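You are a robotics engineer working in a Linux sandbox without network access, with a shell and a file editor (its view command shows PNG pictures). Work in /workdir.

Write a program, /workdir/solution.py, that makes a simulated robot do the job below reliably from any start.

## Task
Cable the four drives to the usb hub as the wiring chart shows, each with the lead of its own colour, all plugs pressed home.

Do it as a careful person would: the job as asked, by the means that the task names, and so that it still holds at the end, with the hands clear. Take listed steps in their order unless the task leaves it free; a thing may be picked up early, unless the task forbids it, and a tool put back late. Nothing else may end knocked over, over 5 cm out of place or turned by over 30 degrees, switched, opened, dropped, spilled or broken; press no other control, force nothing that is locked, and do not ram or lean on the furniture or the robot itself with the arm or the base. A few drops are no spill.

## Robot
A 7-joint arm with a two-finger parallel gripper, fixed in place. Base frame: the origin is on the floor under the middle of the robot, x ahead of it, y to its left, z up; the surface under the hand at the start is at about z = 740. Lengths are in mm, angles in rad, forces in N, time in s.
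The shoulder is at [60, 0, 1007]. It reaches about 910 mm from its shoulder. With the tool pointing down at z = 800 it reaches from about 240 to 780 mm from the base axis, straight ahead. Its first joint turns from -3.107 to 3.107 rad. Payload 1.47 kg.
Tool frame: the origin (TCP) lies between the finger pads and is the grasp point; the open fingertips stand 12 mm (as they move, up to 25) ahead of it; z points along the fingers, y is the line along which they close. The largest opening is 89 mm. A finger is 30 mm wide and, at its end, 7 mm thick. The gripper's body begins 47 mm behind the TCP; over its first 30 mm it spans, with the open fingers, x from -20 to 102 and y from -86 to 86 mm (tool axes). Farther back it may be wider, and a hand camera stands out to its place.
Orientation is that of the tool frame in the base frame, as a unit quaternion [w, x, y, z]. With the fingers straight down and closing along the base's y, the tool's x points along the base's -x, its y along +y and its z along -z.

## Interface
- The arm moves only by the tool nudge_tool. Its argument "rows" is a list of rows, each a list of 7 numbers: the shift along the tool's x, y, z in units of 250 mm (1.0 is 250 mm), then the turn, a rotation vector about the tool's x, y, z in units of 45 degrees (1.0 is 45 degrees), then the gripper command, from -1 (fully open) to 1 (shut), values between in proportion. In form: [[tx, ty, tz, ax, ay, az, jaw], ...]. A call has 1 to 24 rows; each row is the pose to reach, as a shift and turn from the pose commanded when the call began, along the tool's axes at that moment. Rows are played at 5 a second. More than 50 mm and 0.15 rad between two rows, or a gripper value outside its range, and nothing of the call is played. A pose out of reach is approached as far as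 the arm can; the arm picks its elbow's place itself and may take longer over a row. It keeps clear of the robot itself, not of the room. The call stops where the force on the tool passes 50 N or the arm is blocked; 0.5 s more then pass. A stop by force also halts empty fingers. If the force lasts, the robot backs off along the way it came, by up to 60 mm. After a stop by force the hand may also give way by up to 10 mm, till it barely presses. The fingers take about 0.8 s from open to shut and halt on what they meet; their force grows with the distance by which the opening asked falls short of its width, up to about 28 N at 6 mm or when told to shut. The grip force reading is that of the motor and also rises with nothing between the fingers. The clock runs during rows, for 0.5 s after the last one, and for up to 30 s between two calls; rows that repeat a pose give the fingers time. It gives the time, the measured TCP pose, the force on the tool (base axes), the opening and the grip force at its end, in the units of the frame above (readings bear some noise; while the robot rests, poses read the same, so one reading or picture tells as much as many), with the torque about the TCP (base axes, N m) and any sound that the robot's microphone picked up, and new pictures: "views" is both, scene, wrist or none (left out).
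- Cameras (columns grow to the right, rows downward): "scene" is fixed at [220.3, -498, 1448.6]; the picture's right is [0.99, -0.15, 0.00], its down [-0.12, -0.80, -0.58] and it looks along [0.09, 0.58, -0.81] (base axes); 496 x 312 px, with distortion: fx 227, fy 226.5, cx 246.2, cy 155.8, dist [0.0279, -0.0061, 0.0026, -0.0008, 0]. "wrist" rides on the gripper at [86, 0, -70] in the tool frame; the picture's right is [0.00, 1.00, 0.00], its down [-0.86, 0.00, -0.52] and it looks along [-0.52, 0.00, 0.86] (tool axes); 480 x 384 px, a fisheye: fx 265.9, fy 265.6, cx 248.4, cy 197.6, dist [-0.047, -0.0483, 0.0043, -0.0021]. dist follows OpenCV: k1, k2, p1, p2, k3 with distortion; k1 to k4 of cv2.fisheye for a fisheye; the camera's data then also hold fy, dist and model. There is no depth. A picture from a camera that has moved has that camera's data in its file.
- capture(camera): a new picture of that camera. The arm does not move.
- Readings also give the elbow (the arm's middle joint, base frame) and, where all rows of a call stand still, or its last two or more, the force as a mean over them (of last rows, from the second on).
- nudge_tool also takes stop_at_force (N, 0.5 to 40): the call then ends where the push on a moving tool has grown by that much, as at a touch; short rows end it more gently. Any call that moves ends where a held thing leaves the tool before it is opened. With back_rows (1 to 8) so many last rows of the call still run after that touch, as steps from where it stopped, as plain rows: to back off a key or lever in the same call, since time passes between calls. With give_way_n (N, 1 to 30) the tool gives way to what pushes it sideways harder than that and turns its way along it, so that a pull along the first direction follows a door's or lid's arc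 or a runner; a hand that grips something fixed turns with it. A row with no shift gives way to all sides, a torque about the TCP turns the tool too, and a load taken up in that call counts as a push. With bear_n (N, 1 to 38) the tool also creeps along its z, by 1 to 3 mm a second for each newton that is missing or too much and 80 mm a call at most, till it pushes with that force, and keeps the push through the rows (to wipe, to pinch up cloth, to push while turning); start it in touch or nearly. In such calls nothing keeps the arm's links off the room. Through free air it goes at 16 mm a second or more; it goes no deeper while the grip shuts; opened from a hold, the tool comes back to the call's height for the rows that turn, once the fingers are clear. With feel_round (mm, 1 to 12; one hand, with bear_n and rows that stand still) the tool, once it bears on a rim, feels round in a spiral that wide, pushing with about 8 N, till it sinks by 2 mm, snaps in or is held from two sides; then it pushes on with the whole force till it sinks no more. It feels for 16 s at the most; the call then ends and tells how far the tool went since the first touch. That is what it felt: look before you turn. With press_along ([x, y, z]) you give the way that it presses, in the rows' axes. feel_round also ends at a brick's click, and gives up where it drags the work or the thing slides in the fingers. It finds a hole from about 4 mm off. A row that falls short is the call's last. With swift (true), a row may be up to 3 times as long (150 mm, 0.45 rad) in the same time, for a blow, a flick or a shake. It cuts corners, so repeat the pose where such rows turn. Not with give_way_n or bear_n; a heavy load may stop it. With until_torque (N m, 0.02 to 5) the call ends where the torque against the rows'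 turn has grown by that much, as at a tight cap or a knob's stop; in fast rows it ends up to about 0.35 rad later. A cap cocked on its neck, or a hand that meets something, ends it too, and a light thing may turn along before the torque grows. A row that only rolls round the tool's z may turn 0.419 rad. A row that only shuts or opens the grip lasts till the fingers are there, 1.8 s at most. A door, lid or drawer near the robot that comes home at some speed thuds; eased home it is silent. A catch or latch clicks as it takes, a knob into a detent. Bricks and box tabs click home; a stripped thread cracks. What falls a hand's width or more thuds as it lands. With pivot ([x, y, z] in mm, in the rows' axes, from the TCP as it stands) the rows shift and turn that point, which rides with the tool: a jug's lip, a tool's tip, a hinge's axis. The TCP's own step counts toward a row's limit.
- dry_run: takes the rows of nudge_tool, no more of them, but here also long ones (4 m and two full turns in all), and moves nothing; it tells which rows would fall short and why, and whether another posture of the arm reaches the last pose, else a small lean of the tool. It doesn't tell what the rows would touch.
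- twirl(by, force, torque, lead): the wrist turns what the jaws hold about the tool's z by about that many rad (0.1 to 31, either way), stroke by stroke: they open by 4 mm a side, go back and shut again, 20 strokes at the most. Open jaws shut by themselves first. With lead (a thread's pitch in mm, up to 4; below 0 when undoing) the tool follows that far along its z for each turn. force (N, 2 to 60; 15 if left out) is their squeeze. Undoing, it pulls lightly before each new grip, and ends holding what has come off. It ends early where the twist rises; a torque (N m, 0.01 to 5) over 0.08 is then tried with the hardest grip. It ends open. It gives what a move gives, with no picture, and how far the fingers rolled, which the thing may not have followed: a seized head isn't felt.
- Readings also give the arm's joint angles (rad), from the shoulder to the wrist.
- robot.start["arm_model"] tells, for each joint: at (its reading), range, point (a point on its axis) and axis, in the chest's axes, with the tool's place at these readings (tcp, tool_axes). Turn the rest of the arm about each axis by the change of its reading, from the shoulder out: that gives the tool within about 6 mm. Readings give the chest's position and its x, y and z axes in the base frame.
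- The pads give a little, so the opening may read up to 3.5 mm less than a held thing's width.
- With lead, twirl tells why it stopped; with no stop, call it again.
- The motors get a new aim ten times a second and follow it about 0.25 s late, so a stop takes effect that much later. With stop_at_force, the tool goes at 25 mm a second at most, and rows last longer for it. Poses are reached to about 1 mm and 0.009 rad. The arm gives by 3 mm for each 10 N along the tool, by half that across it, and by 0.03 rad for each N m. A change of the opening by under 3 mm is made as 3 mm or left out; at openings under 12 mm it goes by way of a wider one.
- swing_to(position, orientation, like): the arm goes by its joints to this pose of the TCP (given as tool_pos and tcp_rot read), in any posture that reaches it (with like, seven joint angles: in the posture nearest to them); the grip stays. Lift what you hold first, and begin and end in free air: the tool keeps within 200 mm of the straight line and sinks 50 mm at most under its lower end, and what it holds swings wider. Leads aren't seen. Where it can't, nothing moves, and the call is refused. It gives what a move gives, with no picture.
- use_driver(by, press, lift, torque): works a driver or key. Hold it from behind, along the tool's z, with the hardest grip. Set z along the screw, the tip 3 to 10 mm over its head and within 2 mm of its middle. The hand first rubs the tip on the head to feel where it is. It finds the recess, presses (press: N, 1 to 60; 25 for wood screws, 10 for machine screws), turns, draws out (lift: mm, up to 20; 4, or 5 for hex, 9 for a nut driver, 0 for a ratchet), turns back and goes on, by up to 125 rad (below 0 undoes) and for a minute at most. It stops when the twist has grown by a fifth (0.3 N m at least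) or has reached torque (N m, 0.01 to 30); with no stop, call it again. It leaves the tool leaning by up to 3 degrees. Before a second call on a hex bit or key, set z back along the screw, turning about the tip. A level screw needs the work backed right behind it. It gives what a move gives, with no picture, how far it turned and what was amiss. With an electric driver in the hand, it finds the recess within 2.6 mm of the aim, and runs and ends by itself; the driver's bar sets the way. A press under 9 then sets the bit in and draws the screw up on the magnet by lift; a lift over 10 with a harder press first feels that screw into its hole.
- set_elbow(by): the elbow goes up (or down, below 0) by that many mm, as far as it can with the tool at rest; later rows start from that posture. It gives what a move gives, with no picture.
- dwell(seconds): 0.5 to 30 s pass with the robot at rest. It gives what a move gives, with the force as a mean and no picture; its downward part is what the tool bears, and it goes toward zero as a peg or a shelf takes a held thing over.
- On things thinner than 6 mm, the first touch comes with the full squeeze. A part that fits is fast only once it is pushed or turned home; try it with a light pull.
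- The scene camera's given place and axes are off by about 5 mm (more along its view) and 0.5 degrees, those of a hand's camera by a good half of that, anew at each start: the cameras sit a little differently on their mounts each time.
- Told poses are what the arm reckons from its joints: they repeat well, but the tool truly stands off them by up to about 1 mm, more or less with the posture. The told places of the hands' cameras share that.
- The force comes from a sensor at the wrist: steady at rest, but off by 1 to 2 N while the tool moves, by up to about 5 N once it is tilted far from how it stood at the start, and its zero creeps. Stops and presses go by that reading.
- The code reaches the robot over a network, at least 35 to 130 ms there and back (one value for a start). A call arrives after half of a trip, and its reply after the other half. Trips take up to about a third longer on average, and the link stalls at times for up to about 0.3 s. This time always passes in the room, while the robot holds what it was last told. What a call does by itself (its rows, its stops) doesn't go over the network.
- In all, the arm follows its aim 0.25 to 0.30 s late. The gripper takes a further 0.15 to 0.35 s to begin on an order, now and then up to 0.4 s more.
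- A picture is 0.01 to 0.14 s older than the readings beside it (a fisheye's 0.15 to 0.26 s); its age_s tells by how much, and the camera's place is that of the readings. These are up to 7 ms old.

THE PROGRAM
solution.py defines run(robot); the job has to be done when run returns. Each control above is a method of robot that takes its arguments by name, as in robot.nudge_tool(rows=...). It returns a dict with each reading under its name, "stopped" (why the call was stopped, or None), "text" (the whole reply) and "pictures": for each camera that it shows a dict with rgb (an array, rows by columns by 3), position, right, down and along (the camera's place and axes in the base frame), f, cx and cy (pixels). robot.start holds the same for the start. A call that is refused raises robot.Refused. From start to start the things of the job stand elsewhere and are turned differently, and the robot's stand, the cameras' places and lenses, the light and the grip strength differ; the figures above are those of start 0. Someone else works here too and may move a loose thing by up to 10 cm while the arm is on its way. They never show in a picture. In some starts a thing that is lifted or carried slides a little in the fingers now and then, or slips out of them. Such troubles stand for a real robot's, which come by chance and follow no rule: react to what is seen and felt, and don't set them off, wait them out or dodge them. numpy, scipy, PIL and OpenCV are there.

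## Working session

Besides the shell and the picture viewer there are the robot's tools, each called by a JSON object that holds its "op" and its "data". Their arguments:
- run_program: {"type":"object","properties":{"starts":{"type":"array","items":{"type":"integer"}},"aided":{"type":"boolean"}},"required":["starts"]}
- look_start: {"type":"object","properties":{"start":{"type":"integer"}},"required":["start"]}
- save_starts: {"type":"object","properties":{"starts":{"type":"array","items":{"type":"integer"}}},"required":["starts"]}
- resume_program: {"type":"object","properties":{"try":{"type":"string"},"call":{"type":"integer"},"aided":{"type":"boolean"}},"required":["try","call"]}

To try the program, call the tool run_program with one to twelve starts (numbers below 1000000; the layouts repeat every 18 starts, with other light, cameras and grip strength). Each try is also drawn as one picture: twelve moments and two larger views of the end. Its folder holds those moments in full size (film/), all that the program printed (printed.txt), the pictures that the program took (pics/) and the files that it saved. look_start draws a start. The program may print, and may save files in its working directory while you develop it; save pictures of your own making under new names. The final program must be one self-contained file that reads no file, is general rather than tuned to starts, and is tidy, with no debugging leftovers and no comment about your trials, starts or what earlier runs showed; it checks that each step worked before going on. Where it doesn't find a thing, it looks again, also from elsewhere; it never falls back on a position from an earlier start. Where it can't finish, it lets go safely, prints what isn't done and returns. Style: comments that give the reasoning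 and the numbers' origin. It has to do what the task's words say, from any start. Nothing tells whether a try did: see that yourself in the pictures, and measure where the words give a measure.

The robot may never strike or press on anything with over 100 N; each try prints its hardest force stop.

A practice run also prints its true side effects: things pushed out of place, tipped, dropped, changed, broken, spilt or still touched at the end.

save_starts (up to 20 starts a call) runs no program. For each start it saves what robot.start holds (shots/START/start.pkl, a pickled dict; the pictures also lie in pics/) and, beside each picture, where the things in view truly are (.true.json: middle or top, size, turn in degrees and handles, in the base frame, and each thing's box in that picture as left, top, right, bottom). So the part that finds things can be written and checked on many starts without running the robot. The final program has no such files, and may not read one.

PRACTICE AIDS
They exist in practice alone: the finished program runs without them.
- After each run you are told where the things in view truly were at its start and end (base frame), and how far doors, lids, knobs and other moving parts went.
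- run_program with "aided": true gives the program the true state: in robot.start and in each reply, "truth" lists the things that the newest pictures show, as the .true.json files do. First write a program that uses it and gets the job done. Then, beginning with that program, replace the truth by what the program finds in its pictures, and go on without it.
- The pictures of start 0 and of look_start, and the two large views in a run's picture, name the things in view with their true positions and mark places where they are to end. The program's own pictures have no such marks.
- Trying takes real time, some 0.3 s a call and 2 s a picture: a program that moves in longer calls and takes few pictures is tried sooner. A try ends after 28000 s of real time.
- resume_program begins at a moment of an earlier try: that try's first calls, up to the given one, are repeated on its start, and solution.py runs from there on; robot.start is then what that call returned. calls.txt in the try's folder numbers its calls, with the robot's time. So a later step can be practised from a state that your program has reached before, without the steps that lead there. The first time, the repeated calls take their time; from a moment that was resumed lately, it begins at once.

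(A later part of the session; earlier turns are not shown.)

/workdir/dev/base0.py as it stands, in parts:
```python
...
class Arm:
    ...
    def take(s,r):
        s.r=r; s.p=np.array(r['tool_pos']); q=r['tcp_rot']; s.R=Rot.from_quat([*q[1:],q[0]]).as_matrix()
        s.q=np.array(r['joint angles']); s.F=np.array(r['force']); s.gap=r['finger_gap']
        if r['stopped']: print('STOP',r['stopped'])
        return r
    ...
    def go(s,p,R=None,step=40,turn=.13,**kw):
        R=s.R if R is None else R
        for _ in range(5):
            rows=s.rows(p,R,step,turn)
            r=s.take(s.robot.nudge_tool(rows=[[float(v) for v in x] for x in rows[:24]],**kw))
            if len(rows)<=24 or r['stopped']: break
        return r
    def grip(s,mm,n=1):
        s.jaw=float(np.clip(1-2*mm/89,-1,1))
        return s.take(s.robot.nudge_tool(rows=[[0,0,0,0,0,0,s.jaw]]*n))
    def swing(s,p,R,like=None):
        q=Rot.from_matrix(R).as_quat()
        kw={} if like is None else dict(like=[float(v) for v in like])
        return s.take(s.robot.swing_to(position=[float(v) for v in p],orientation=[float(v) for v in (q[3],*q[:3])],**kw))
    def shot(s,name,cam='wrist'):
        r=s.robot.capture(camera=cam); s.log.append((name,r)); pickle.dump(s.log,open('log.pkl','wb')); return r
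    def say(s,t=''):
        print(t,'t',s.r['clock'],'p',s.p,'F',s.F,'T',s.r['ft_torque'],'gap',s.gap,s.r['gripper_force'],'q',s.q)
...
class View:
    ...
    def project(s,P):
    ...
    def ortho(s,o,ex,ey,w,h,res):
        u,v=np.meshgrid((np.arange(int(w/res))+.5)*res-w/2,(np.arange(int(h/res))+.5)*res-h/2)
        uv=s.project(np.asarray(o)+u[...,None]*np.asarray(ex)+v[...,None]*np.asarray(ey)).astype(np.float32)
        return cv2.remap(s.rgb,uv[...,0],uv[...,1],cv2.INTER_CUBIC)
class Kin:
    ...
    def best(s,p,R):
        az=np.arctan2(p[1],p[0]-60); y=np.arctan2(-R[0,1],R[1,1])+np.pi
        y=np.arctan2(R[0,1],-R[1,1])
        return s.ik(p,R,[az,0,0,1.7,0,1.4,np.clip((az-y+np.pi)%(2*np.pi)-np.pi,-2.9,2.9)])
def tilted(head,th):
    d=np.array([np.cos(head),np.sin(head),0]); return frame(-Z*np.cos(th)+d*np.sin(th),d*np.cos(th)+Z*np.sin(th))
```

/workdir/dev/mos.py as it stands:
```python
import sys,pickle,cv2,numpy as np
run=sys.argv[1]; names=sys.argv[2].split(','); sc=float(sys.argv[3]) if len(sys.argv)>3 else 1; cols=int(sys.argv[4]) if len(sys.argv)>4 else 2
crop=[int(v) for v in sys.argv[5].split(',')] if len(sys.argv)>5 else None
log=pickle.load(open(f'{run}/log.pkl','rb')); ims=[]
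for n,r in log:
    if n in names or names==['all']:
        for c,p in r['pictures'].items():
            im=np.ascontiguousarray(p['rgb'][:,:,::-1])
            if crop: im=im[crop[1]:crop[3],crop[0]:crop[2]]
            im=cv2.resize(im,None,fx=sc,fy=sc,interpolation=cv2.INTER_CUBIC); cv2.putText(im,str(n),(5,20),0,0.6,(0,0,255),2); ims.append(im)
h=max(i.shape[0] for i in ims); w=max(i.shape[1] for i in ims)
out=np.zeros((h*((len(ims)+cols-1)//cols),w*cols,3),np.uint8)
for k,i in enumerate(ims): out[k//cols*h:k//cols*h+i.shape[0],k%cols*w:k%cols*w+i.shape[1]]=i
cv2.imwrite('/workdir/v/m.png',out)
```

View /workdir/v/m.png

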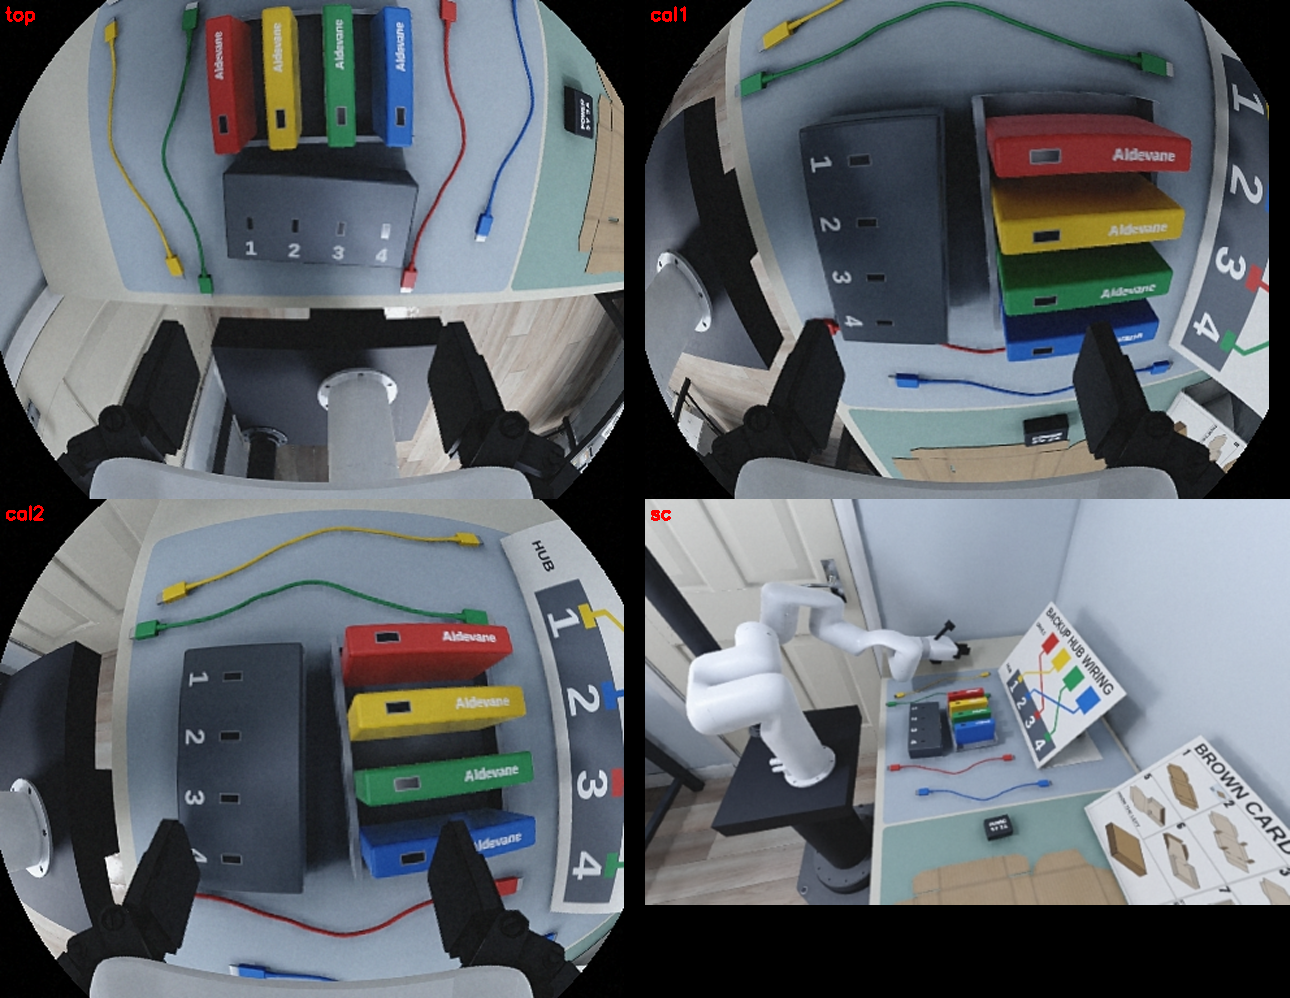

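```bash
cd /workdir/dev && sed -i "s/if r\['stopped'\]: print('STOP',r\['stopped'\])/if r['stopped']: print('STOP',r['stopped'][:90])/" base0.py && cat > e3.py <<'E'
def run(robot):
    a=Arm(robot); K=Kin(robot.start)
    def sw(p,R):
        q,e=K.best(np.array(p,float),R); a.swing(p,R,q); a.say('sw')
    def tr(r):
        for t in r['truth']:
            if t['name'] in('red usb plug','usb hub'): print('   ',t['name'],t['centre'],t['yaw'],t['tilt'],t['foot_top_z'])
    sw([480,-60,950],tilted(0,0)); a.grip(30)
    th=np.radians(55); h=np.radians(-4); R=tilted(h,th); d=np.array([np.cos(h),np.sin(h),0])
    c=np.array([594,-66,744.5]); A=np.array([-15,0,24.8])
    p=c-8*d-Z*4.1-R@A
    a.go(p+[0,0,120],R); a.go(p+[0,0,15],R,stop_at_force=5); a.go(p,R,step=4,stop_at_force=3); a.say('down'); a.shot('pre')
    a.grip(0,2); a.say('grip')
    tip=a.R.T@(c+22*d-a.p); print('tip',tip)
    a.shot('grip')
    a.go(a.p+[-60,0,130],step=15); tr(a.shot('lift'))
    R=tilted(np.radians(-94),th-np.pi/2); port=np.array([373.6,39,788])
    a.go(port+[0,-60,80]-R@tip,R,step=15,turn=.08); a.say('over'); a.shot('sc','scene')
    a.go(port+[0,0,20]-R@tip,R,step=15)
    a.go(port+[0,0,3]-R@tip,R,step=15); a.say('over'); tr(a.shot('over'));print(a.p+a.R@tip)
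    r=a.go(port+[0,0,-12]-R@tip,R,step=1,stop_at_force=4); a.say('touch'); print(a.p+a.R@tip); tr(a.shot('touch'))
    r=a.take(robot.nudge_tool(rows=[[0,0,0,0,0,0,1]]*5,bear_n=15,feel_round=3,press_along=[float(v) for v in a.R.T@-Z])); print(r['text']);print(a.p+a.R@tip); tr(a.shot('feel'))
    a.grip(26,2); a.go(a.p-a.R[:,2]*80,step=10); tr(a.shot('rel'))
    a.go([440,0,980],tilted(-1.5,0)); tr(a.shot('top')); a.shot('sc','scene')
E
cat base0.py e3.py > ../solution.py
```

```text
(no output)
```

{"op": "run_program", "data": {"starts": [4], "aided": true}}

```text
start 4: the program ran to its end; ended at 54 s after 26 calls; force stops 0; side effects: none; picture: runs/004_start4/film.png
truly, at the start (base frame, mm): red usb lead middle [438.0, -68.0, 743.0]; red usb plug middle [284.0, -46.0, 744.0], turned -94.0 degrees; red usb plug middle [594.0, -66.0, 744.0], turned -94.0 degrees; yellow usb lead middle [452.0, 276.0, 743.0]; yellow usb plug middle [302.0, 235.0, 744.0], turned -79.0 degrees; yellow usb plug middle [607.0, 292.0, 744.0], turned -79.0 degrees; green usb lead middle [430.0, 204.0, 743.0]; green usb plug middle [275.0, 198.0, 744.0], turned -92.0 degrees; green usb plug middle [585.0, 185.0, 744.0], turned -92.0 degrees; blue usb lead middle [510.0, -156.0, 743.0]; blue usb plug middle [357.0, -129.0, 744.0], turned -95.0 degrees; blue usb plug middle [665.0, -157.0, 744.0], turned -95.0 degrees; usb hub middle [375.0, 60.0, 764.0], turned -94.0 degrees; drive bank middle [510.0, 65.0, 785.0], turned -88.0 degrees
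truly, at the end (base frame, mm): red usb lead middle [438.0, -68.0, 743.0]; red usb plug middle [284.0, -46.0, 744.0], turned -94.0 degrees; red usb plug middle [594.0, -66.0, 744.0], turned -94.0 degrees; yellow usb lead middle [452.0, 276.0, 743.0]; yellow usb plug middle [302.0, 235.0, 744.0], turned -79.0 degrees; yellow usb plug middle [607.0, 292.0, 744.0], turned -79.0 degrees; green usb lead middle [430.0, 204.0, 743.0]; green usb plug middle [275.0, 198.0, 744.0], turned -92.0 degrees; green usb plug middle [585.0, 185.0, 744.0], turned -92.0 degrees; blue usb lead middle [510.0, -156.0, 743.0]; blue usb plug middle [357.0, -129.0, 744.0], turned -95.0 degrees; blue usb plug middle [665.0, -157.0, 744.0], turned -95.0 degrees; drive bank middle [510.0, 65.0, 785.0], turned -88.0 degrees; usb hub middle [375.0, 60.0, 764.0], turned -94.0 degrees; power pack middle [520.0, -250.0, 753.0], turned 4.0 degrees; wiring chart middle [757.0, 97.0, 873.0], turned -89.0 degrees
truly, parts that move: brown card box left front ear turns from 90 (shut) to 0 (open) degrees: -0 at the start, -0 to -0 on the way, -0 at the end; brown card box left side turns from 90 (shut) to 0 (open) degrees: 0 at the start, 0 to 0 on the way, 0 at the end; brown card box left back ear turns from 90 (shut) to 0 (open) degrees: 0 at the start, 0 to 0 on the way, 0 at the end
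as was asked; the commanded pos
STOP stopped in row 2: the force on the tool changed by as much as was asked; the commanded pos
down t 13.1 p [574.3 -64.6 812.6] F [-0.1  0.  -0.1] T [0.01, -0.03, -0.01] gap 30.0 0.1 q [ 0.48  0.68 -0.73  2.58 -0.35 -1.03  0.52]
grip t 14.7 p [574.3 -64.6 812.6] F [-0.2  0.  -0.3] T [0.0, -0.05, 0.0] gap 0.0 22.0 q [ 0.48  0.68 -0.73  2.58 -0.35 -1.03  0.52]
tip [-31.6    0.18  73.36]
    red usb plug [284.0, -46.0, 744.0] -94.0 90 [740.0, 749.0]
    red usb plug [594.0, -66.0, 744.0] -94.0 90 [740.0, 749.0]
    usb hub [375.0, 60.0, 764.0] -94.0 0 [740.0, 788.0]
over t 24.1 p [368.3 -89.5 910.1] F [ 0.2 -0.1  0.1] T [0.01, 0.02, 0.02] gap 0.0 22.0 q [-0.77 -0.2   0.14  2.46  0.56  1.28  0.73]
over t 27.1 p [369.2 -28.4 832.9] F [0.2 0.  0. ] T [0.0, 0.03, 0.03] gap 0.0 21.5 q [-0.66 -0.11  0.22  2.63  0.72  1.    0.68]
    red usb plug [284.0, -46.0, 744.0] -94.0 90 [740.0, 749.0]
    red usb plug [594.0, -66.0, 744.0] -94.0 90 [740.0, 749.0]
    usb hub [375.0, 60.0, 764.0] -94.0 0 [740.0, 788.0]
[373.71  39.49 791.06]
touch t 30.7 p [369.2 -29.1 818.2] F [ 0.1 -0.1  0.1] T [0.0, 0.01, 0.01] gap 0.0 22.1 q [-0.66 -0.07  0.22  2.64  0.74  0.96  0.65]
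[373.94  38.72 776.27]
    red usb plug [284.0, -46.0, 744.0] -94.0 90 [740.0, 749.0]
    red usb plug [594.0, -66.0, 744.0] -94.0 90 [740.0, 749.0]
    usb hub [375.0, 60.0, 764.0] -94.0 0 [740.0, 788.0]
clock: 48.0
tool_pos: [370.7, -34.2, 813.2]
tcp_rot: [0.218, -0.649, 0.698, 0.208]
force: [0.6, -2.4, 7.5]
mean force: [0.02, -1.69, 8.15]
ft_torque: [-0.01, -0.04, 0.0]
finger_gap: 0.0
gripper_force: 21.9
joint angles: [-0.656, -0.033, 0.213, 2.623, 0.724, 0.951, 0.648]
elbow: [100.1, -17.1, 1301.9]
joints allow a turn about the tool's z of: [2.269, -3.665]
the tool went since the first touch: [1.5, -4.9, -3.3]
chest position: [0.2, 0.0, 1007.0]
chest axes: [[1.0, 0.0, 0.0001], [0.0, 1.0, 0.0], [-0.0001, 0.0, 1.0]]
[374.99  33.69 771.34]
    red usb plug [284.0, -46.0, 744.0] -94.0 90 [740.0, 749.0]
    red usb plug [594.0, -66.0, 744.0] -94.0 90 [740.0, 749.0]
    usb hub [375.0, 60.0, 764.0] -94.0 0 [740.0, 788.0]
    red usb plug [284.0, -46.0, 744.0] -94.0 90 [740.0, 749.0]
    red usb plug [594.0, -66.0, 744.0] -94.0 90 [740.0, 749.0]
    usb hub [375.0, 60.0, 764.0] -94.0 0 [740.0, 788.0]
    red usb plug [284.0, -46.0, 744.0] -94.0 90 [740.0, 749.0]
    red usb plug [594.0, -66.0, 744.0] -94.0 90 [740.0, 749.0]
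    usb hub [375.0, 60.0, 764.0] -94.0 0 [740.0, 788.0]
```

```bash
cd /workdir && head -5 runs/004_start4/printed.txt | cut -c1-220; head -8 runs/004_start4/calls.txt; ls runs/004_start4/film; python3 -c "
import cv2,glob,numpy as np
f=sorted(glob.glob('runs/004_start4/film/*'))
ims=[cv2.imread(x) for x in f[2:4]]; print(ims[0].shape)
cv2.imwrite('v/m.png',cv2.resize(np.hstack(ims),None,fx=1.5,fy=1.5,interpolation=2))"
```

```text
sw t 3.3 p [480.4 -60.7 950. ] F [-0.1  0.2  0.5] T [-0.03, -0.03, -0.01] gap 88.7 0.0 q [-0.14 -0.13 -0.01  2.23  0.    1.04 -0.15]
STOP stopped in row 3: the force on the tool changed by as much as was asked; the commanded pos
STOP stopped in row 2: the force on the tool changed by as much as was asked; the commanded pos
down t 13.1 p [574.3 -64.6 812.6] F [-0.1  0.  -0.1] T [0.01, -0.03, -0.01] gap 30.0 0.1 q [ 0.48  0.68 -0.73  2.58 -0.35 -1.03  0.52]
grip t 14.7 p [574.3 -64.6 812.6] F [-0.2  0.  -0.3] T [0.0, -0.05, 0.0] gap 0.0 22.0 q [ 0.48  0.68 -0.73  2.58 -0.35 -1.03  0.52]
1 3.3 s swing_to
2 4.9 s nudge_tool
3 8.1 s nudge_tool
4 12.1 s nudge_tool
5 13.1 s nudge_tool
6 13.1 s capture
7 14.7 s nudge_tool
8 14.8 s capture
00_0s.png
01_8s.png
02_15s.png
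03_15s.png
04_23s.png
05_24s.png
06_31s.png
07_48s.png
08_54s.png
09_54s.png
10_54s.png
11_54s.png
(400, 640, 3)
```

View /workdir/v/m.png

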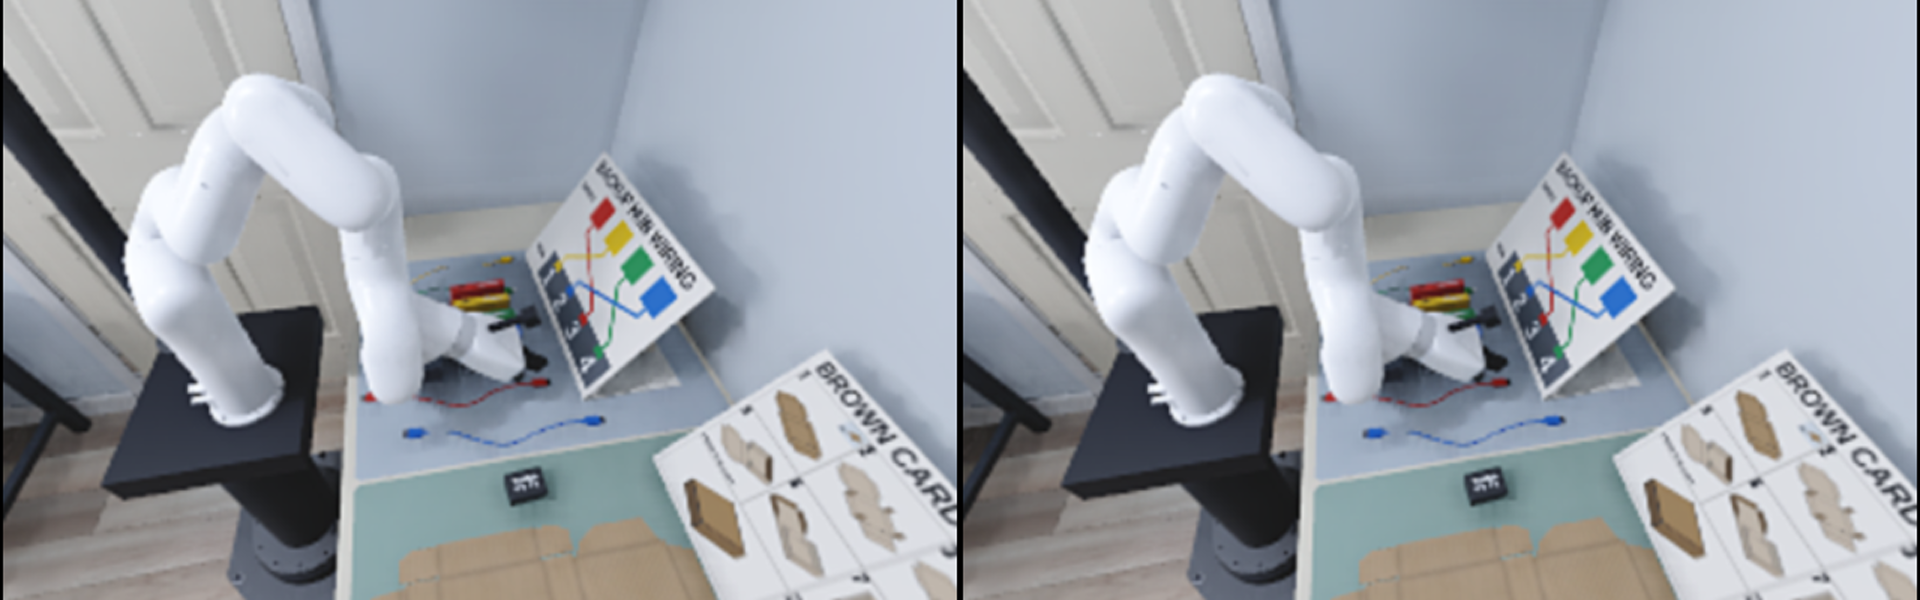

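```bash
cd /workdir/dev && sed -i "s/'red usb plug','usb hub'/'blue usb plug',/; s/sw(\[480,-60,950\]/sw([520,-150,950]/; s/h=np.radians(-4)/h=np.radians(-5)/; s/\[594,-66,744.5\]/[665,-157,744.5]/; s/\[373.6,39,788\]/[376.4,81,788]/; s/a.p+\[-60,0,130\]/a.p+[-80,0,130]/" e3.py && cat base0.py e3.py > ../solution.py
```

```text
(no output)
```

{"op": "run_program", "data": {"starts": [4], "aided": true}}

```text
start 4: the program ran to its end; ended at 53 s after 26 calls; force stops 0; side effects: none; picture: runs/005_start4/film.png
truly, at the start (base frame, mm): red usb lead middle [438.0, -68.0, 743.0]; red usb plug middle [284.0, -46.0, 744.0], turned -94.0 degrees; red usb plug middle [594.0, -66.0, 744.0], turned -94.0 degrees; yellow usb lead middle [452.0, 276.0, 743.0]; yellow usb plug middle [302.0, 235.0, 744.0], turned -79.0 degrees; yellow usb plug middle [607.0, 292.0, 744.0], turned -79.0 degrees; green usb lead middle [430.0, 204.0, 743.0]; green usb plug middle [275.0, 198.0, 744.0], turned -92.0 degrees; green usb plug middle [585.0, 185.0, 744.0], turned -92.0 degrees; blue usb lead middle [510.0, -156.0, 743.0]; blue usb plug middle [357.0, -129.0, 744.0], turned -95.0 degrees; blue usb plug middle [665.0, -157.0, 744.0], turned -95.0 degrees; usb hub middle [375.0, 60.0, 764.0], turned -94.0 degrees; drive bank middle [510.0, 65.0, 785.0], turned -88.0 degrees
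truly, at the end (base frame, mm): red usb lead middle [438.0, -68.0, 743.0]; red usb plug middle [284.0, -46.0, 744.0], turned -94.0 degrees; red usb plug middle [594.0, -66.0, 744.0], turned -94.0 degrees; yellow usb lead middle [452.0, 276.0, 743.0]; yellow usb plug middle [302.0, 235.0, 744.0], turned -79.0 degrees; yellow usb plug middle [607.0, 292.0, 744.0], turned -79.0 degrees; green usb lead middle [430.0, 204.0, 743.0]; green usb plug middle [275.0, 198.0, 744.0], turned -92.0 degrees; green usb plug middle [585.0, 185.0, 744.0], turned -92.0 degrees; blue usb lead middle [297.0, 52.0, 761.0]; blue usb plug middle [266.0, -94.0, 744.0], turned 13.0 degrees; blue usb plug middle [381.0, 142.0, 792.0], turned -104.0 degrees; drive bank middle [510.0, 65.0, 785.0], turned -88.0 degrees; usb hub middle [375.0, 60.0, 764.0], turned -94.0 degrees; power pack middle [520.0, -250.0, 753.0], turned 4.0 degrees; wiring chart middle [757.0, 97.0, 873.0], turned -89.0 degrees
truly, parts that move: brown card box left back ear turns from 90 (shut) to 0 (open) degrees: 0 at the start, 0 to 0 on the way, 0 at the end; brown card box left side turns from 90 (shut) to 0 (open) degrees: 0 at the start, 0 to 0 on the way, 0 at the end; brown card box left lid wing turns from 90 (shut) to 0 (open) degrees: 0 at the start, 0 to 0 on the way, 0 at the end; brown card box left front ear turns from 90 (shut) to 0 (open) degrees: -0 at the start, -0 to -0 on the way, -0 at the end
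sw t 3.1 p [ 519.8 -150.5  949.7] F [ 0.   0.1 -0.1] T [-0.02, 0.0, 0.0] gap 88.7 0.0 q [-0.12  0.07 -0.2   2.01  0.02  1.06 -0.33]
down t 13.3 p [ 645.1 -155.5  766.7] F [-0.1  0.2  0. ] T [-0.01, -0.02, -0.02] gap 30.0 0.1 q [-0.01  0.59 -0.27  2.05  2.7   0.5  -2.71]
grip t 15.0 p [ 645.1 -155.8  766.9] F [-0.1  0.   0.1] T [-0.02, -0.03, -0.02] gap 16.0 28.0 q [-0.01  0.59 -0.27  2.05  2.7   0.5  -2.71]
tip [ 5.84 -0.57 47.18]
    blue usb plug [354.0, -127.0, 744.0] -108.0 90 [740.0, 749.0]
    blue usb plug [585.0, -157.0, 875.0] -95.0 90 [870.0, 879.0]
over t 24.5 p [373.4  -1.6 910.1] F [ 0.  -0.2 -0.1] T [0.01, -0.01, 0.01] gap 16.0 28.1 q [-0.45 -0.33  0.06  2.6   0.65  1.18  0.89]
over t 27.4 p [374.4  58.9 832.4] F [ 0.3 -0.1 -0.1] T [0.0, 0.02, 0.04] gap 16.0 28.0 q [-0.36 -0.19  0.22  2.73  0.9   0.88  0.8 ]
    blue usb plug [271.0, -92.0, 746.0] 4.0 85 [739.0, 752.0]
    blue usb plug [377.0, 81.0, 812.0] 176.0 1 [790.0, 835.0]
[376.64  80.95 790.34]
STOP stopped in row 6: the force on the tool changed by as much as was asked; the commanded pos
touch t 29.3 p [375.3  58.3 829.8] F [ 0.2 -0.4  0.3] T [0.01, 0.02, 0.03] gap 16.0 28.2 q [-0.36 -0.17  0.22  2.72  0.89  0.88  0.81]
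[377.16  80.36 787.73]
    blue usb plug [270.0, -92.0, 746.0] 4.0 85 [739.0, 752.0]
    blue usb plug [377.0, 81.0, 810.0] 176.0 1 [788.0, 832.0]
clock: 46.6
tool_pos: [370.7, 59.6, 827.2]
tcp_rot: [0.215, -0.673, 0.674, 0.217]
force: [-3.2, 2.8, 12.0]
mean force: [-0.93, -0.03, 7.91]
ft_torque: [0.34, 0.08, 0.1]
finger_gap: 16.0
gripper_force: 28.2
joint angles: [-0.349, -0.148, 0.197, 2.707, 0.86, 0.904, 0.756]
elbow: [71.0, 7.1, 1304.2]
joints allow a turn about the tool's z of: [2.269, -3.84]
the tool went since the first touch: [-4.7, 1.6, -2.5]
chest position: [0.1, 0.1, 1007.0]
chest axes: [[1.0, 0.0, 0.0003], [0.0, 1.0, -0.0001], [-0.0003, 0.0001, 1.0]]
[371.15  82.28 785.42]
    blue usb plug [269.0, -92.0, 745.0] 7.0 87 [739.0, 751.0]
    blue usb plug [371.0, 80.0, 810.0] -180.0 14 [787.0, 832.0]
    blue usb plug [266.0, -94.0, 744.0] 13.0 90 [740.0, 749.0]
    blue usb plug [381.0, 142.0, 792.0] -104.0 90 [788.0, 797.0]
    blue usb plug [266.0, -94.0, 744.0] 13.0 90 [740.0, 749.0]
    blue usb plug [381.0, 142.0, 792.0] -104.0 90 [788.0, 797.0]
```

```bash
cd /workdir && head -5 runs/005_start4/printed.txt | cut -c1-220;python3 dev/mos.py runs/005_start4 pre,grip,lift,over,feel,rel,top,sc 1.1 3
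```

```text
sw t 3.1 p [ 519.8 -150.5  949.7] F [ 0.   0.1 -0.1] T [-0.02, 0.0, 0.0] gap 88.7 0.0 q [-0.12  0.07 -0.2   2.01  0.02  1.06 -0.33]
down t 13.3 p [ 645.1 -155.5  766.7] F [-0.1  0.2  0. ] T [-0.01, -0.02, -0.02] gap 30.0 0.1 q [-0.01  0.59 -0.27  2.05  2.7   0.5  -2.71]
grip t 15.0 p [ 645.1 -155.8  766.9] F [-0.1  0.   0.1] T [-0.02, -0.03, -0.02] gap 16.0 28.0 q [-0.01  0.59 -0.27  2.05  2.7   0.5  -2.71]
tip [ 5.84 -0.57 47.18]
    blue usb plug [354.0, -127.0, 744.0] -108.0 90 [740.0, 749.0]
```

View /workdir/v/m.png

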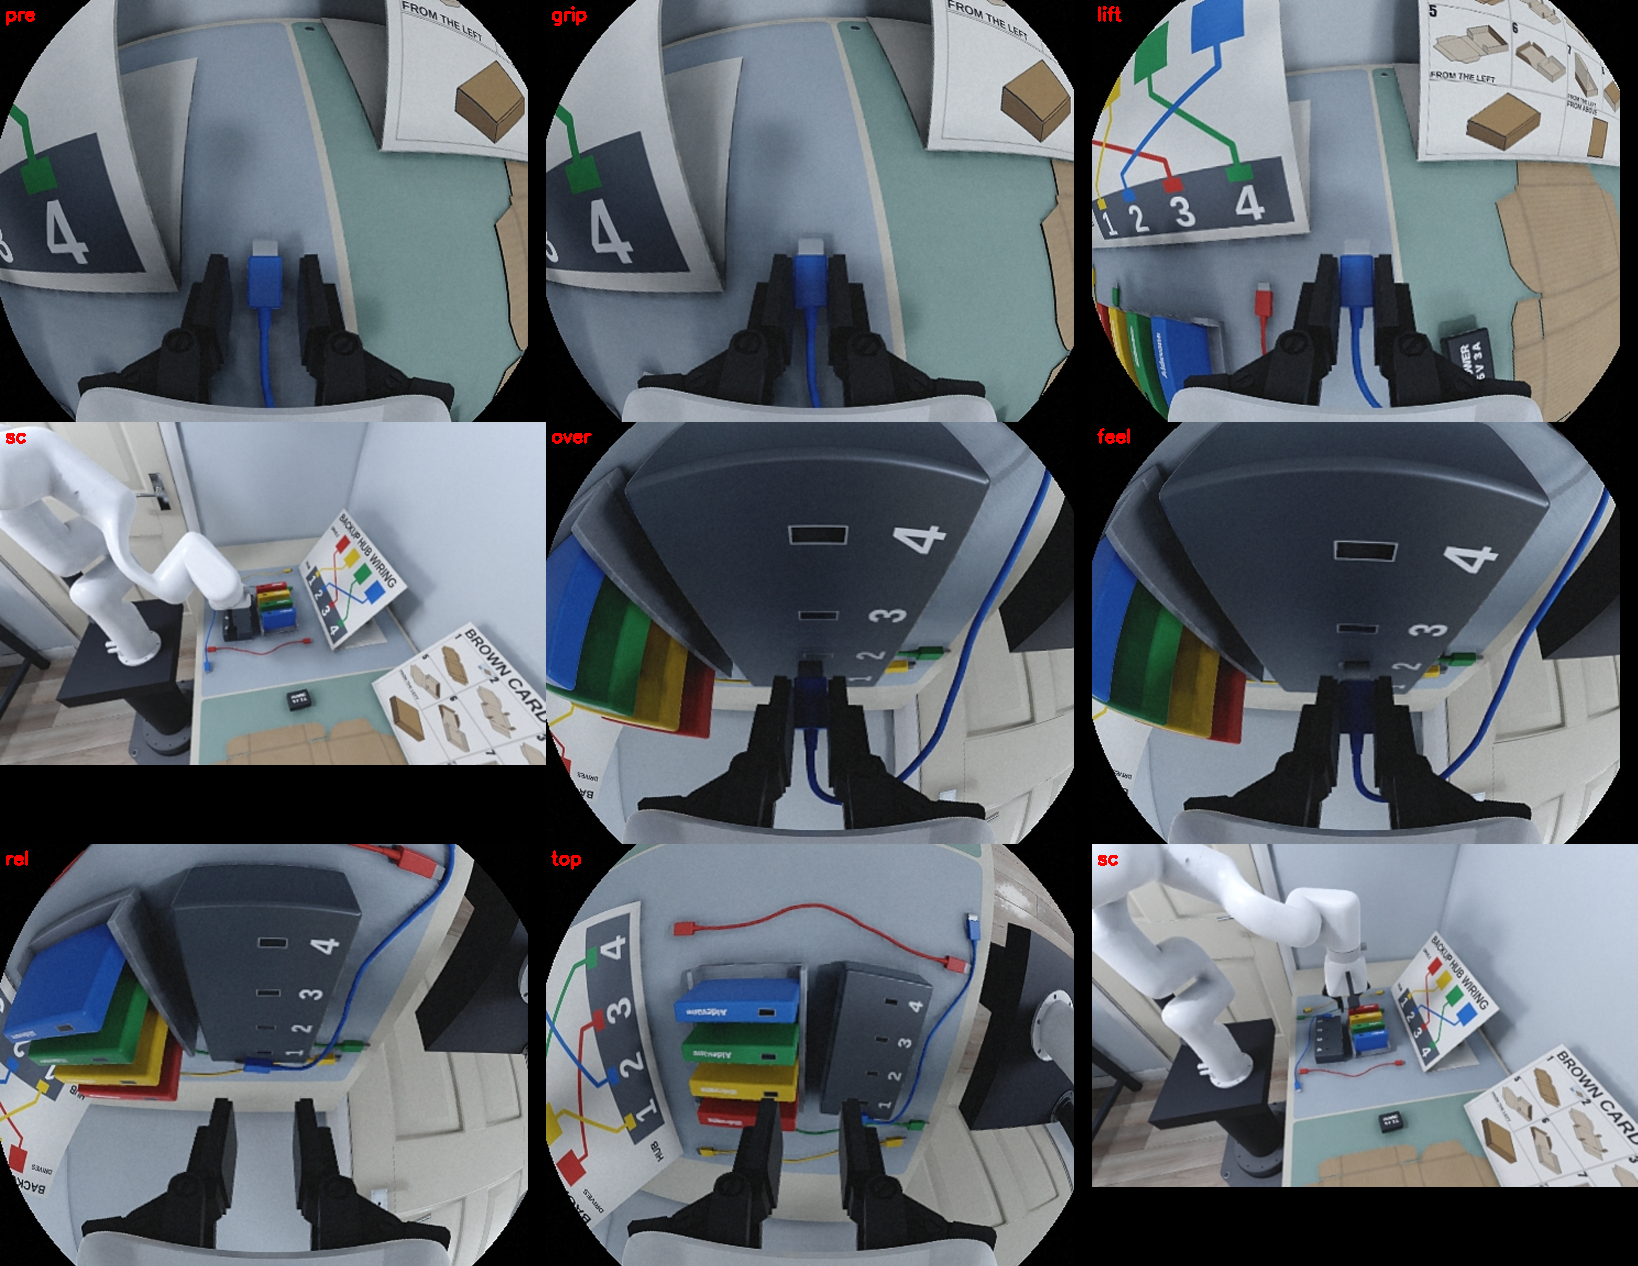

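```bash
cd /workdir/dev && cat > t2.py <<'E'
from base0 import *
from scipy.optimize import least_squares
import copy
L=[r for n,r in pickle.load(open('../runs/002_start4/log.pkl','rb')) if n in('hub','bank','g40','side')]+[r for n,r in pickle.load(open('../runs/003_start4/log.pkl','rb')) if n!='sc']
V=[View(r['pictures']['wrist']) for r in L]
def fr(c,yaw): a=np.radians(yaw); return np.array(c,float),np.array([np.cos(a),np.sin(a),0]),np.array([-np.sin(a),np.cos(a),0])
H=fr([375,60,788],-94); B=fr([510,65,830],-88)
P=np.array([H[0]+H[1]*x-H[2]*3 for x in(-63,-21,21,63)]+[B[0]+B[1]*x-B[2]*31 for x in(-63,-21,21,63)])
def corr(v,x):
    w=copy.copy(v); w.p=v.p+v.R@x[:3]; w.R=v.R@Rot.from_rotvec(x[3:6]/1000).as_matrix(); w.f=v.f*(1+x[6]/1000); w.c=v.c+x[7:9]; return w
RES=.2
def basis(blur,W=12,Hh=19):
    from scipy.special import erf
    u,v=np.meshgrid((np.arange(int(W/RES))+.5)*RES-W/2,(np.arange(int(Hh/RES))+.5)*RES-Hh/2)
    def box(a,b): return .25*(erf((a-u)/blur)+erf((a+u)/blur))*(erf((b-v)/blur)+erf((b+v)/blur))
    A=np.stack([np.ones_like(u),u,v,box(2.75,6.5),box(3.5,7.25)],-1); Q,_=np.linalg.qr(A.reshape(-1,5))
    return Q.T.reshape(5,*u.shape).astype(np.float32)
def find(v,p,ex,ey,rng):
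    g=v.ortho(p,ex,ey,12+2*rng,19+2*rng,RES).astype(np.float32)@np.float32([.3,.59,.11])
    Q=basis(1.3*np.linalg.norm(p-v.p)/v.f[0])
    c=[cv2.matchTemplate(g,q,cv2.TM_CCORR) for q in Q]
    tot=cv2.matchTemplate(g*g,np.ones_like(Q[0]),cv2.TM_CCORR)-c[0]**2-c[1]**2-c[2]**2
    s=(c[3]**2+c[4]**2); i,j=np.unravel_index(np.argmax(s/tot),s.shape)
    if min(i,j)==0 or max(i,j)>=len(s)-1: return None,0
    s=s/tot
    di=.5*(s[i-1,j]-s[i+1,j])/(s[i-1,j]-2*s[i,j]+s[i+1,j]); dj=.5*(s[i,j-1]-s[i,j+1])/(s[i,j-1]-2*s[i,j]+s[i,j+1])
    return v.project(p+ex*((j+dj)*RES-rng)+ey*((i+di)*RES-rng)),s[i,j]
x=np.zeros(9); x[0]=4
for rng in (5,2):
    obs=[]
    for k,v in enumerate(V):
        w=corr(v,x); ss=[]
        for i,p in enumerate(P):
            F=H if i<4 else B; uv,s=find(w,p,F[1],F[2],rng); ss.append(s)
            if s>.5: obs.append((k,i,uv))
        if rng==2: print(np.array(ss))
    for pf in (0.001,100):
        def res(z):
            W=[corr(v,z[:9]) for v in V]; Q=z[9:].reshape(8,3)
            return np.r_[np.concatenate([W[k].project(Q[i])-uv for k,i,uv in obs]),z[6:9]*pf]
        o=least_squares(res,np.r_[x,P.ravel()],loss='soft_l1',f_scale=.4); x=o.x[:9]; P=o.x[9:].reshape(8,3)
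        print(x,np.sqrt(np.mean(o.fun**2)))
print(P)
for i,p in enumerate(P): F=H if i<4 else B; print(((p-F[0])@F[1]).round(2),((p-F[0])@F[2]).round(2),end=' | ')
r=o.fun[:-3].reshape(-1,2); print()
for k in range(len(V)): m=[o_[0]==k for o_ in obs]; print(k,r[m].mean(0),r[m].std(0))
E
python3 t2.py
```

```text
[ 5.06 -3.4  -2.24 -5.07 -3.99  8.2  -7.73 -1.46  0.27] 0.32230451235295704
[ 4.94 -3.28 -4.   -3.48  2.33  8.09 -0.   -0.    0.  ] 0.3325958030808439
[0.89 0.91 0.78 0.85 0.   0.   0.   0.  ]
[0.91 0.95 0.97 0.9  0.92 0.98 0.81 0.9 ]
[0.89 0.85 0.87 0.89 0.95 0.98 0.97 0.95]
[0.88 0.91 0.94 0.93 0.94 0.99 0.97 0.98]
[0.97 0.96 0.87 0.86 0.94 0.97 0.92 0.9 ]
[0.91 0.94 0.82 0.9  0.9  0.98 0.88 0.92]
[0.84 0.85 0.89 0.91 0.63 0.98 0.94 0.93]
[0.89 0.86 0.91 0.85 0.91 0.98 0.79 0.91]
[0.85 0.92 0.96 0.96 0.89 0.97 0.9  0.92]
[0.89 0.88 0.85 0.9  0.9  0.99 0.95 0.92]
[ 4.85 -3.54 -2.35 -2.93 -3.86  7.6  -7.5  -1.63 -0.41] 0.3448601839532238
[ 4.73 -3.39 -4.08 -3.89  3.12  7.82 -0.   -0.    0.  ] 0.3530446244040393
[[375.25 123.43 788.35]
 [372.11  81.41 788.28]
 [368.92  39.22 788.38]
 [365.88  -2.97 788.49]
 [476.15 126.87 830.35]
 [477.21  84.63 830.19]
 [478.25  42.32 830.39]
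 [479.45   0.14 830.44]]
-63.29 -4.17 | -21.16 -4.38 | 21.15 -4.62 | 63.45 -4.71 | -63.01 -31.67 | -20.77 -32.09 | 21.55 -32.52 | 63.75 -32.8 | 
0 [-0.2   0.02] [0.38 0.13]
1 [ 0.32 -0.06] [0.32 0.15]
2 [-0.63 -0.25] [0.17 0.13]
3 [0.54 0.15] [0.27 0.08]
4 [-0.08  0.01] [0.24 0.14]
5 [-0.47 -0.42] [0.25 0.18]
6 [0.09 0.2 ] [0.22 0.14]
7 [0.03 0.29] [0.27 0.1 ]
8 [-0.06 -0.25] [0.09 0.26]
9 [0.24 0.17] [0.26 0.11]/workdir/dev/t2.py:23: RuntimeWarning: invalid value encountered in divide
  s=(c[3]**2+c[4]**2); i,j=np.unravel_index(np.argmax(s/tot),s.shape)
```

```bash
cd /workdir/dev && python3 - <<'E'
s=open('e3.py').read()
s=s.replace('[376.4,81,788]','[372.1,81.4,788]')
i=s.index("    r=a.go(port+[0,0,-12]"); j=s.index("    a.grip(26,2)")
s=s[:i]+'''    a.go(port+[0,0,1.5]-R@tip,R);print(a.p+a.R@tip)
    for k in range(24):
        d=a.R.T@-Z*1.0
        r=a.take(robot.nudge_tool(rows=[[*(float(v) for v in d/250),0,0,0,1]]*3)); print(k,a.p+a.R@tip,a.F,r.get('sound'),[x for x in r if x not in robot.start])
        if k%4==3: tr(a.shot('k%d'%k))
        if a.F[2]>32: break
    tr(a.shot('in'))
'''+s[j:]
open('e4.py','w').write(s)
E
cat base0.py e4.py > ../solution.py
```

```text
(no output)
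```

{"op": "run_program", "data": {"starts": [4], "aided": true}}

```text
start 4: the program ran to its end; ended at 64 s after 54 calls; force stops 0; side effects: none; picture: runs/006_start4/film.png
truly, at the start (base frame, mm): red usb lead middle [438.0, -68.0, 743.0]; red usb plug middle [284.0, -46.0, 744.0], turned -94.0 degrees; red usb plug middle [594.0, -66.0, 744.0], turned -94.0 degrees; yellow usb lead middle [452.0, 276.0, 743.0]; yellow usb plug middle [302.0, 235.0, 744.0], turned -79.0 degrees; yellow usb plug middle [607.0, 292.0, 744.0], turned -79.0 degrees; green usb lead middle [430.0, 204.0, 743.0]; green usb plug middle [275.0, 198.0, 744.0], turned -92.0 degrees; green usb plug middle [585.0, 185.0, 744.0], turned -92.0 degrees; blue usb lead middle [510.0, -156.0, 743.0]; blue usb plug middle [357.0, -129.0, 744.0], turned -95.0 degrees; blue usb plug middle [665.0, -157.0, 744.0], turned -95.0 degrees; usb hub middle [375.0, 60.0, 764.0], turned -94.0 degrees; drive bank middle [510.0, 65.0, 785.0], turned -88.0 degrees
truly, at the end (base frame, mm): red usb lead middle [438.0, -68.0, 743.0]; red usb plug middle [284.0, -46.0, 744.0], turned -94.0 degrees; red usb plug middle [594.0, -66.0, 744.0], turned -94.0 degrees; yellow usb lead middle [452.0, 276.0, 743.0]; yellow usb plug middle [302.0, 235.0, 744.0], turned -79.0 degrees; yellow usb plug middle [607.0, 292.0, 744.0], turned -79.0 degrees; green usb lead middle [430.0, 204.0, 743.0]; green usb plug middle [275.0, 198.0, 744.0], turned -92.0 degrees; green usb plug middle [585.0, 185.0, 744.0], turned -92.0 degrees; blue usb lead middle [306.0, 29.0, 794.0]; blue usb plug middle [271.0, -99.0, 745.0], turned 7.0 degrees; blue usb plug middle [373.0, 81.0, 801.0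], turned 177.0 degrees; drive bank middle [510.0, 65.0, 785.0], turned -88.0 degrees; usb hub middle [375.0, 60.0, 764.0], turned -94.0 degrees; power pack middle [520.0, -250.0, 753.0], turned 4.0 degrees; wiring chart middle [757.0, 97.0, 873.0], turned -89.0 degrees
truly, parts that move: brown card box left back ear turns from 90 (shut) to 0 (open) degrees: 0 at the start, 0 to 0 on the way, 0 at the end; brown card box left side turns from 90 (shut) to 0 (open) degrees: 0 at the start, 0 to 0 on the way, 0 at the end; brown card box left lid wing turns from 90 (shut) to 0 (open) degrees: 0 at the start, 0 to 0 on the way, 0 at the end; brown card box left front ear turns from 90 (shut) to 0 (open) degrees: -0 at the start, -0 to -0 on the way, -0 at the end
f"]
9 [372.63  81.49 785.02] [-2.8  1.4 16. ] None ['mean force', "joints allow a turn about the tool's z of"]
10 [372.61  81.45 783.6 ] [-2.2  1.3 15.1] None ['mean force', "joints allow a turn about the tool's z of"]
11 [372.57  81.35 783.6 ] [-3.   1.5 16.7] None ['mean force', "joints allow a turn about the tool's z of"]
    blue usb plug [272.0, -99.0, 745.0] 5.0 86 [739.0, 752.0]
    blue usb plug [373.0, 81.0, 806.0] 176.0 1 [784.0, 828.0]
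12 [372.58  81.37 783.46] [-3.6  1.7 19.2] None ['mean force', "joints allow a turn about the tool's z of"]
13 [373.18  80.97 782.86] [-3.8  1.5 21. ] None ['mean force', "joints allow a turn about the tool's z of"]
14 [373.28  81.07 782.86] [-5.1  0.  22.5] None ['mean force', "joints allow a turn about the tool's z of"]
15 [373.58  80.77 782.16] [-5.1 -0.1 23.6] None ['mean force', "joints allow a turn about the tool's z of"]
    blue usb plug [272.0, -99.0, 745.0] 5.0 86 [739.0, 751.0]
    blue usb plug [374.0, 81.0, 805.0] 177.0 3 [783.0, 827.0]
16 [373.54  80.42 781.69] [-5.2 -0.7 26.1] None ['mean force', "joints allow a turn about the tool's z of"]
17 [373.11  80.12 777.73] [-3.1 -1.5 16. ] None ['mean force', "joints allow a turn about the tool's z of", 'heard']
18 [373.02  80.18 777.66] [-4.9 -0.9 19.1] None ['mean force', "joints allow a turn about the tool's z of"]
19 [372.93  80.19 777.62] [-5.9 -0.7 22.1] None ['mean force', "joints allow a turn about the tool's z of"]
    blue usb plug [271.0, -99.0, 745.0] 7.0 88 [740.0, 751.0]
    blue usb plug [373.0, 80.0, 801.0] 177.0 3 [779.0, 824.0]
20 [372.65  80.37 777.36] [-6.8 -0.2 25.2] None ['mean force', "joints allow a turn about the tool's z of"]
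21 [372.53  80.58 777.02] [-7.6  0.4 27.2] None ['mean force', "joints allow a turn about the tool's z of"]
22 [372.61  80.95 776.76] [-7.6  0.3 27.6] None ['mean force', "joints allow a turn about the tool's z of"]
23 [372.68  81.01 776.  ] [-7.2  2.2 29.3] None ['mean force', "joints allow a turn about the tool's z of"]
    blue usb plug [271.0, -99.0, 745.0] 7.0 87 [740.0, 751.0]
    blue usb plug [373.0, 81.0, 801.0] 177.0 1 [779.0, 823.0]
    blue usb plug [271.0, -99.0, 745.0] 7.0 87 [740.0, 751.0]
    blue usb plug [373.0, 81.0, 801.0] 177.0 1 [779.0, 823.0]
    blue usb plug [271.0, -99.0, 745.0] 7.0 87 [740.0, 751.0]
    blue usb plug [373.0, 81.0, 801.0] 177.0 1 [779.0, 823.0]
    blue usb plug [271.0, -99.0, 745.0] 7.0 87 [740.0, 751.0]
    blue usb plug [373.0, 81.0, 801.0] 177.0 1 [779.0, 823.0]
```

```bash
cd /workdir && sed -n 11,25p runs/006_start4/printed.txt | cut -c1-70;python3 dev/mos.py runs/006_start4 k7,in,rel,top 1.4 2
```

```text
[372.37  80.64 791.42]
[372.27  82.14 789.02]
0 [372.07  81.64 788.22] [ 0.2 -0.1  0.1] None ['mean force', "joints 
1 [372.44  81.28 787.59] [ 0.3 -0.7  1.5] None ['mean force', "joints 
2 [372.41  81.3  787.35] [-0.1  0.1  2.7] None ['mean force', "joints 
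3 [372.58  81.56 786.68] [-0.3  0.3  4.2] None ['mean force', "joints 
    blue usb plug [272.0, -99.0, 745.0] 4.0 86 [739.0, 751.0]
    blue usb plug [373.0, 81.0, 809.0] 176.0 1 [787.0, 831.0]
4 [372.6   81.47 786.6 ] [0.4 0.5 5.3] None ['mean force', "joints all
5 [372.57  81.49 785.95] [-1.4  0.6  7.3] None ['mean force', "joints 
6 [372.4   81.4  785.56] [-0.8  1.2  9.7] None ['mean force', "joints 
7 [372.4   81.4  785.56] [-0.9  1.   9.8] None ['mean force', "joints 
    blue usb plug [272.0, -99.0, 745.0] 4.0 86 [739.0, 751.0]
    blue usb plug [373.0, 81.0, 808.0] 176.0 1 [786.0, 830.0]
8 [372.59  81.38 785.25] [-3.5  1.  14.3] None ['mean force', "joints 
```

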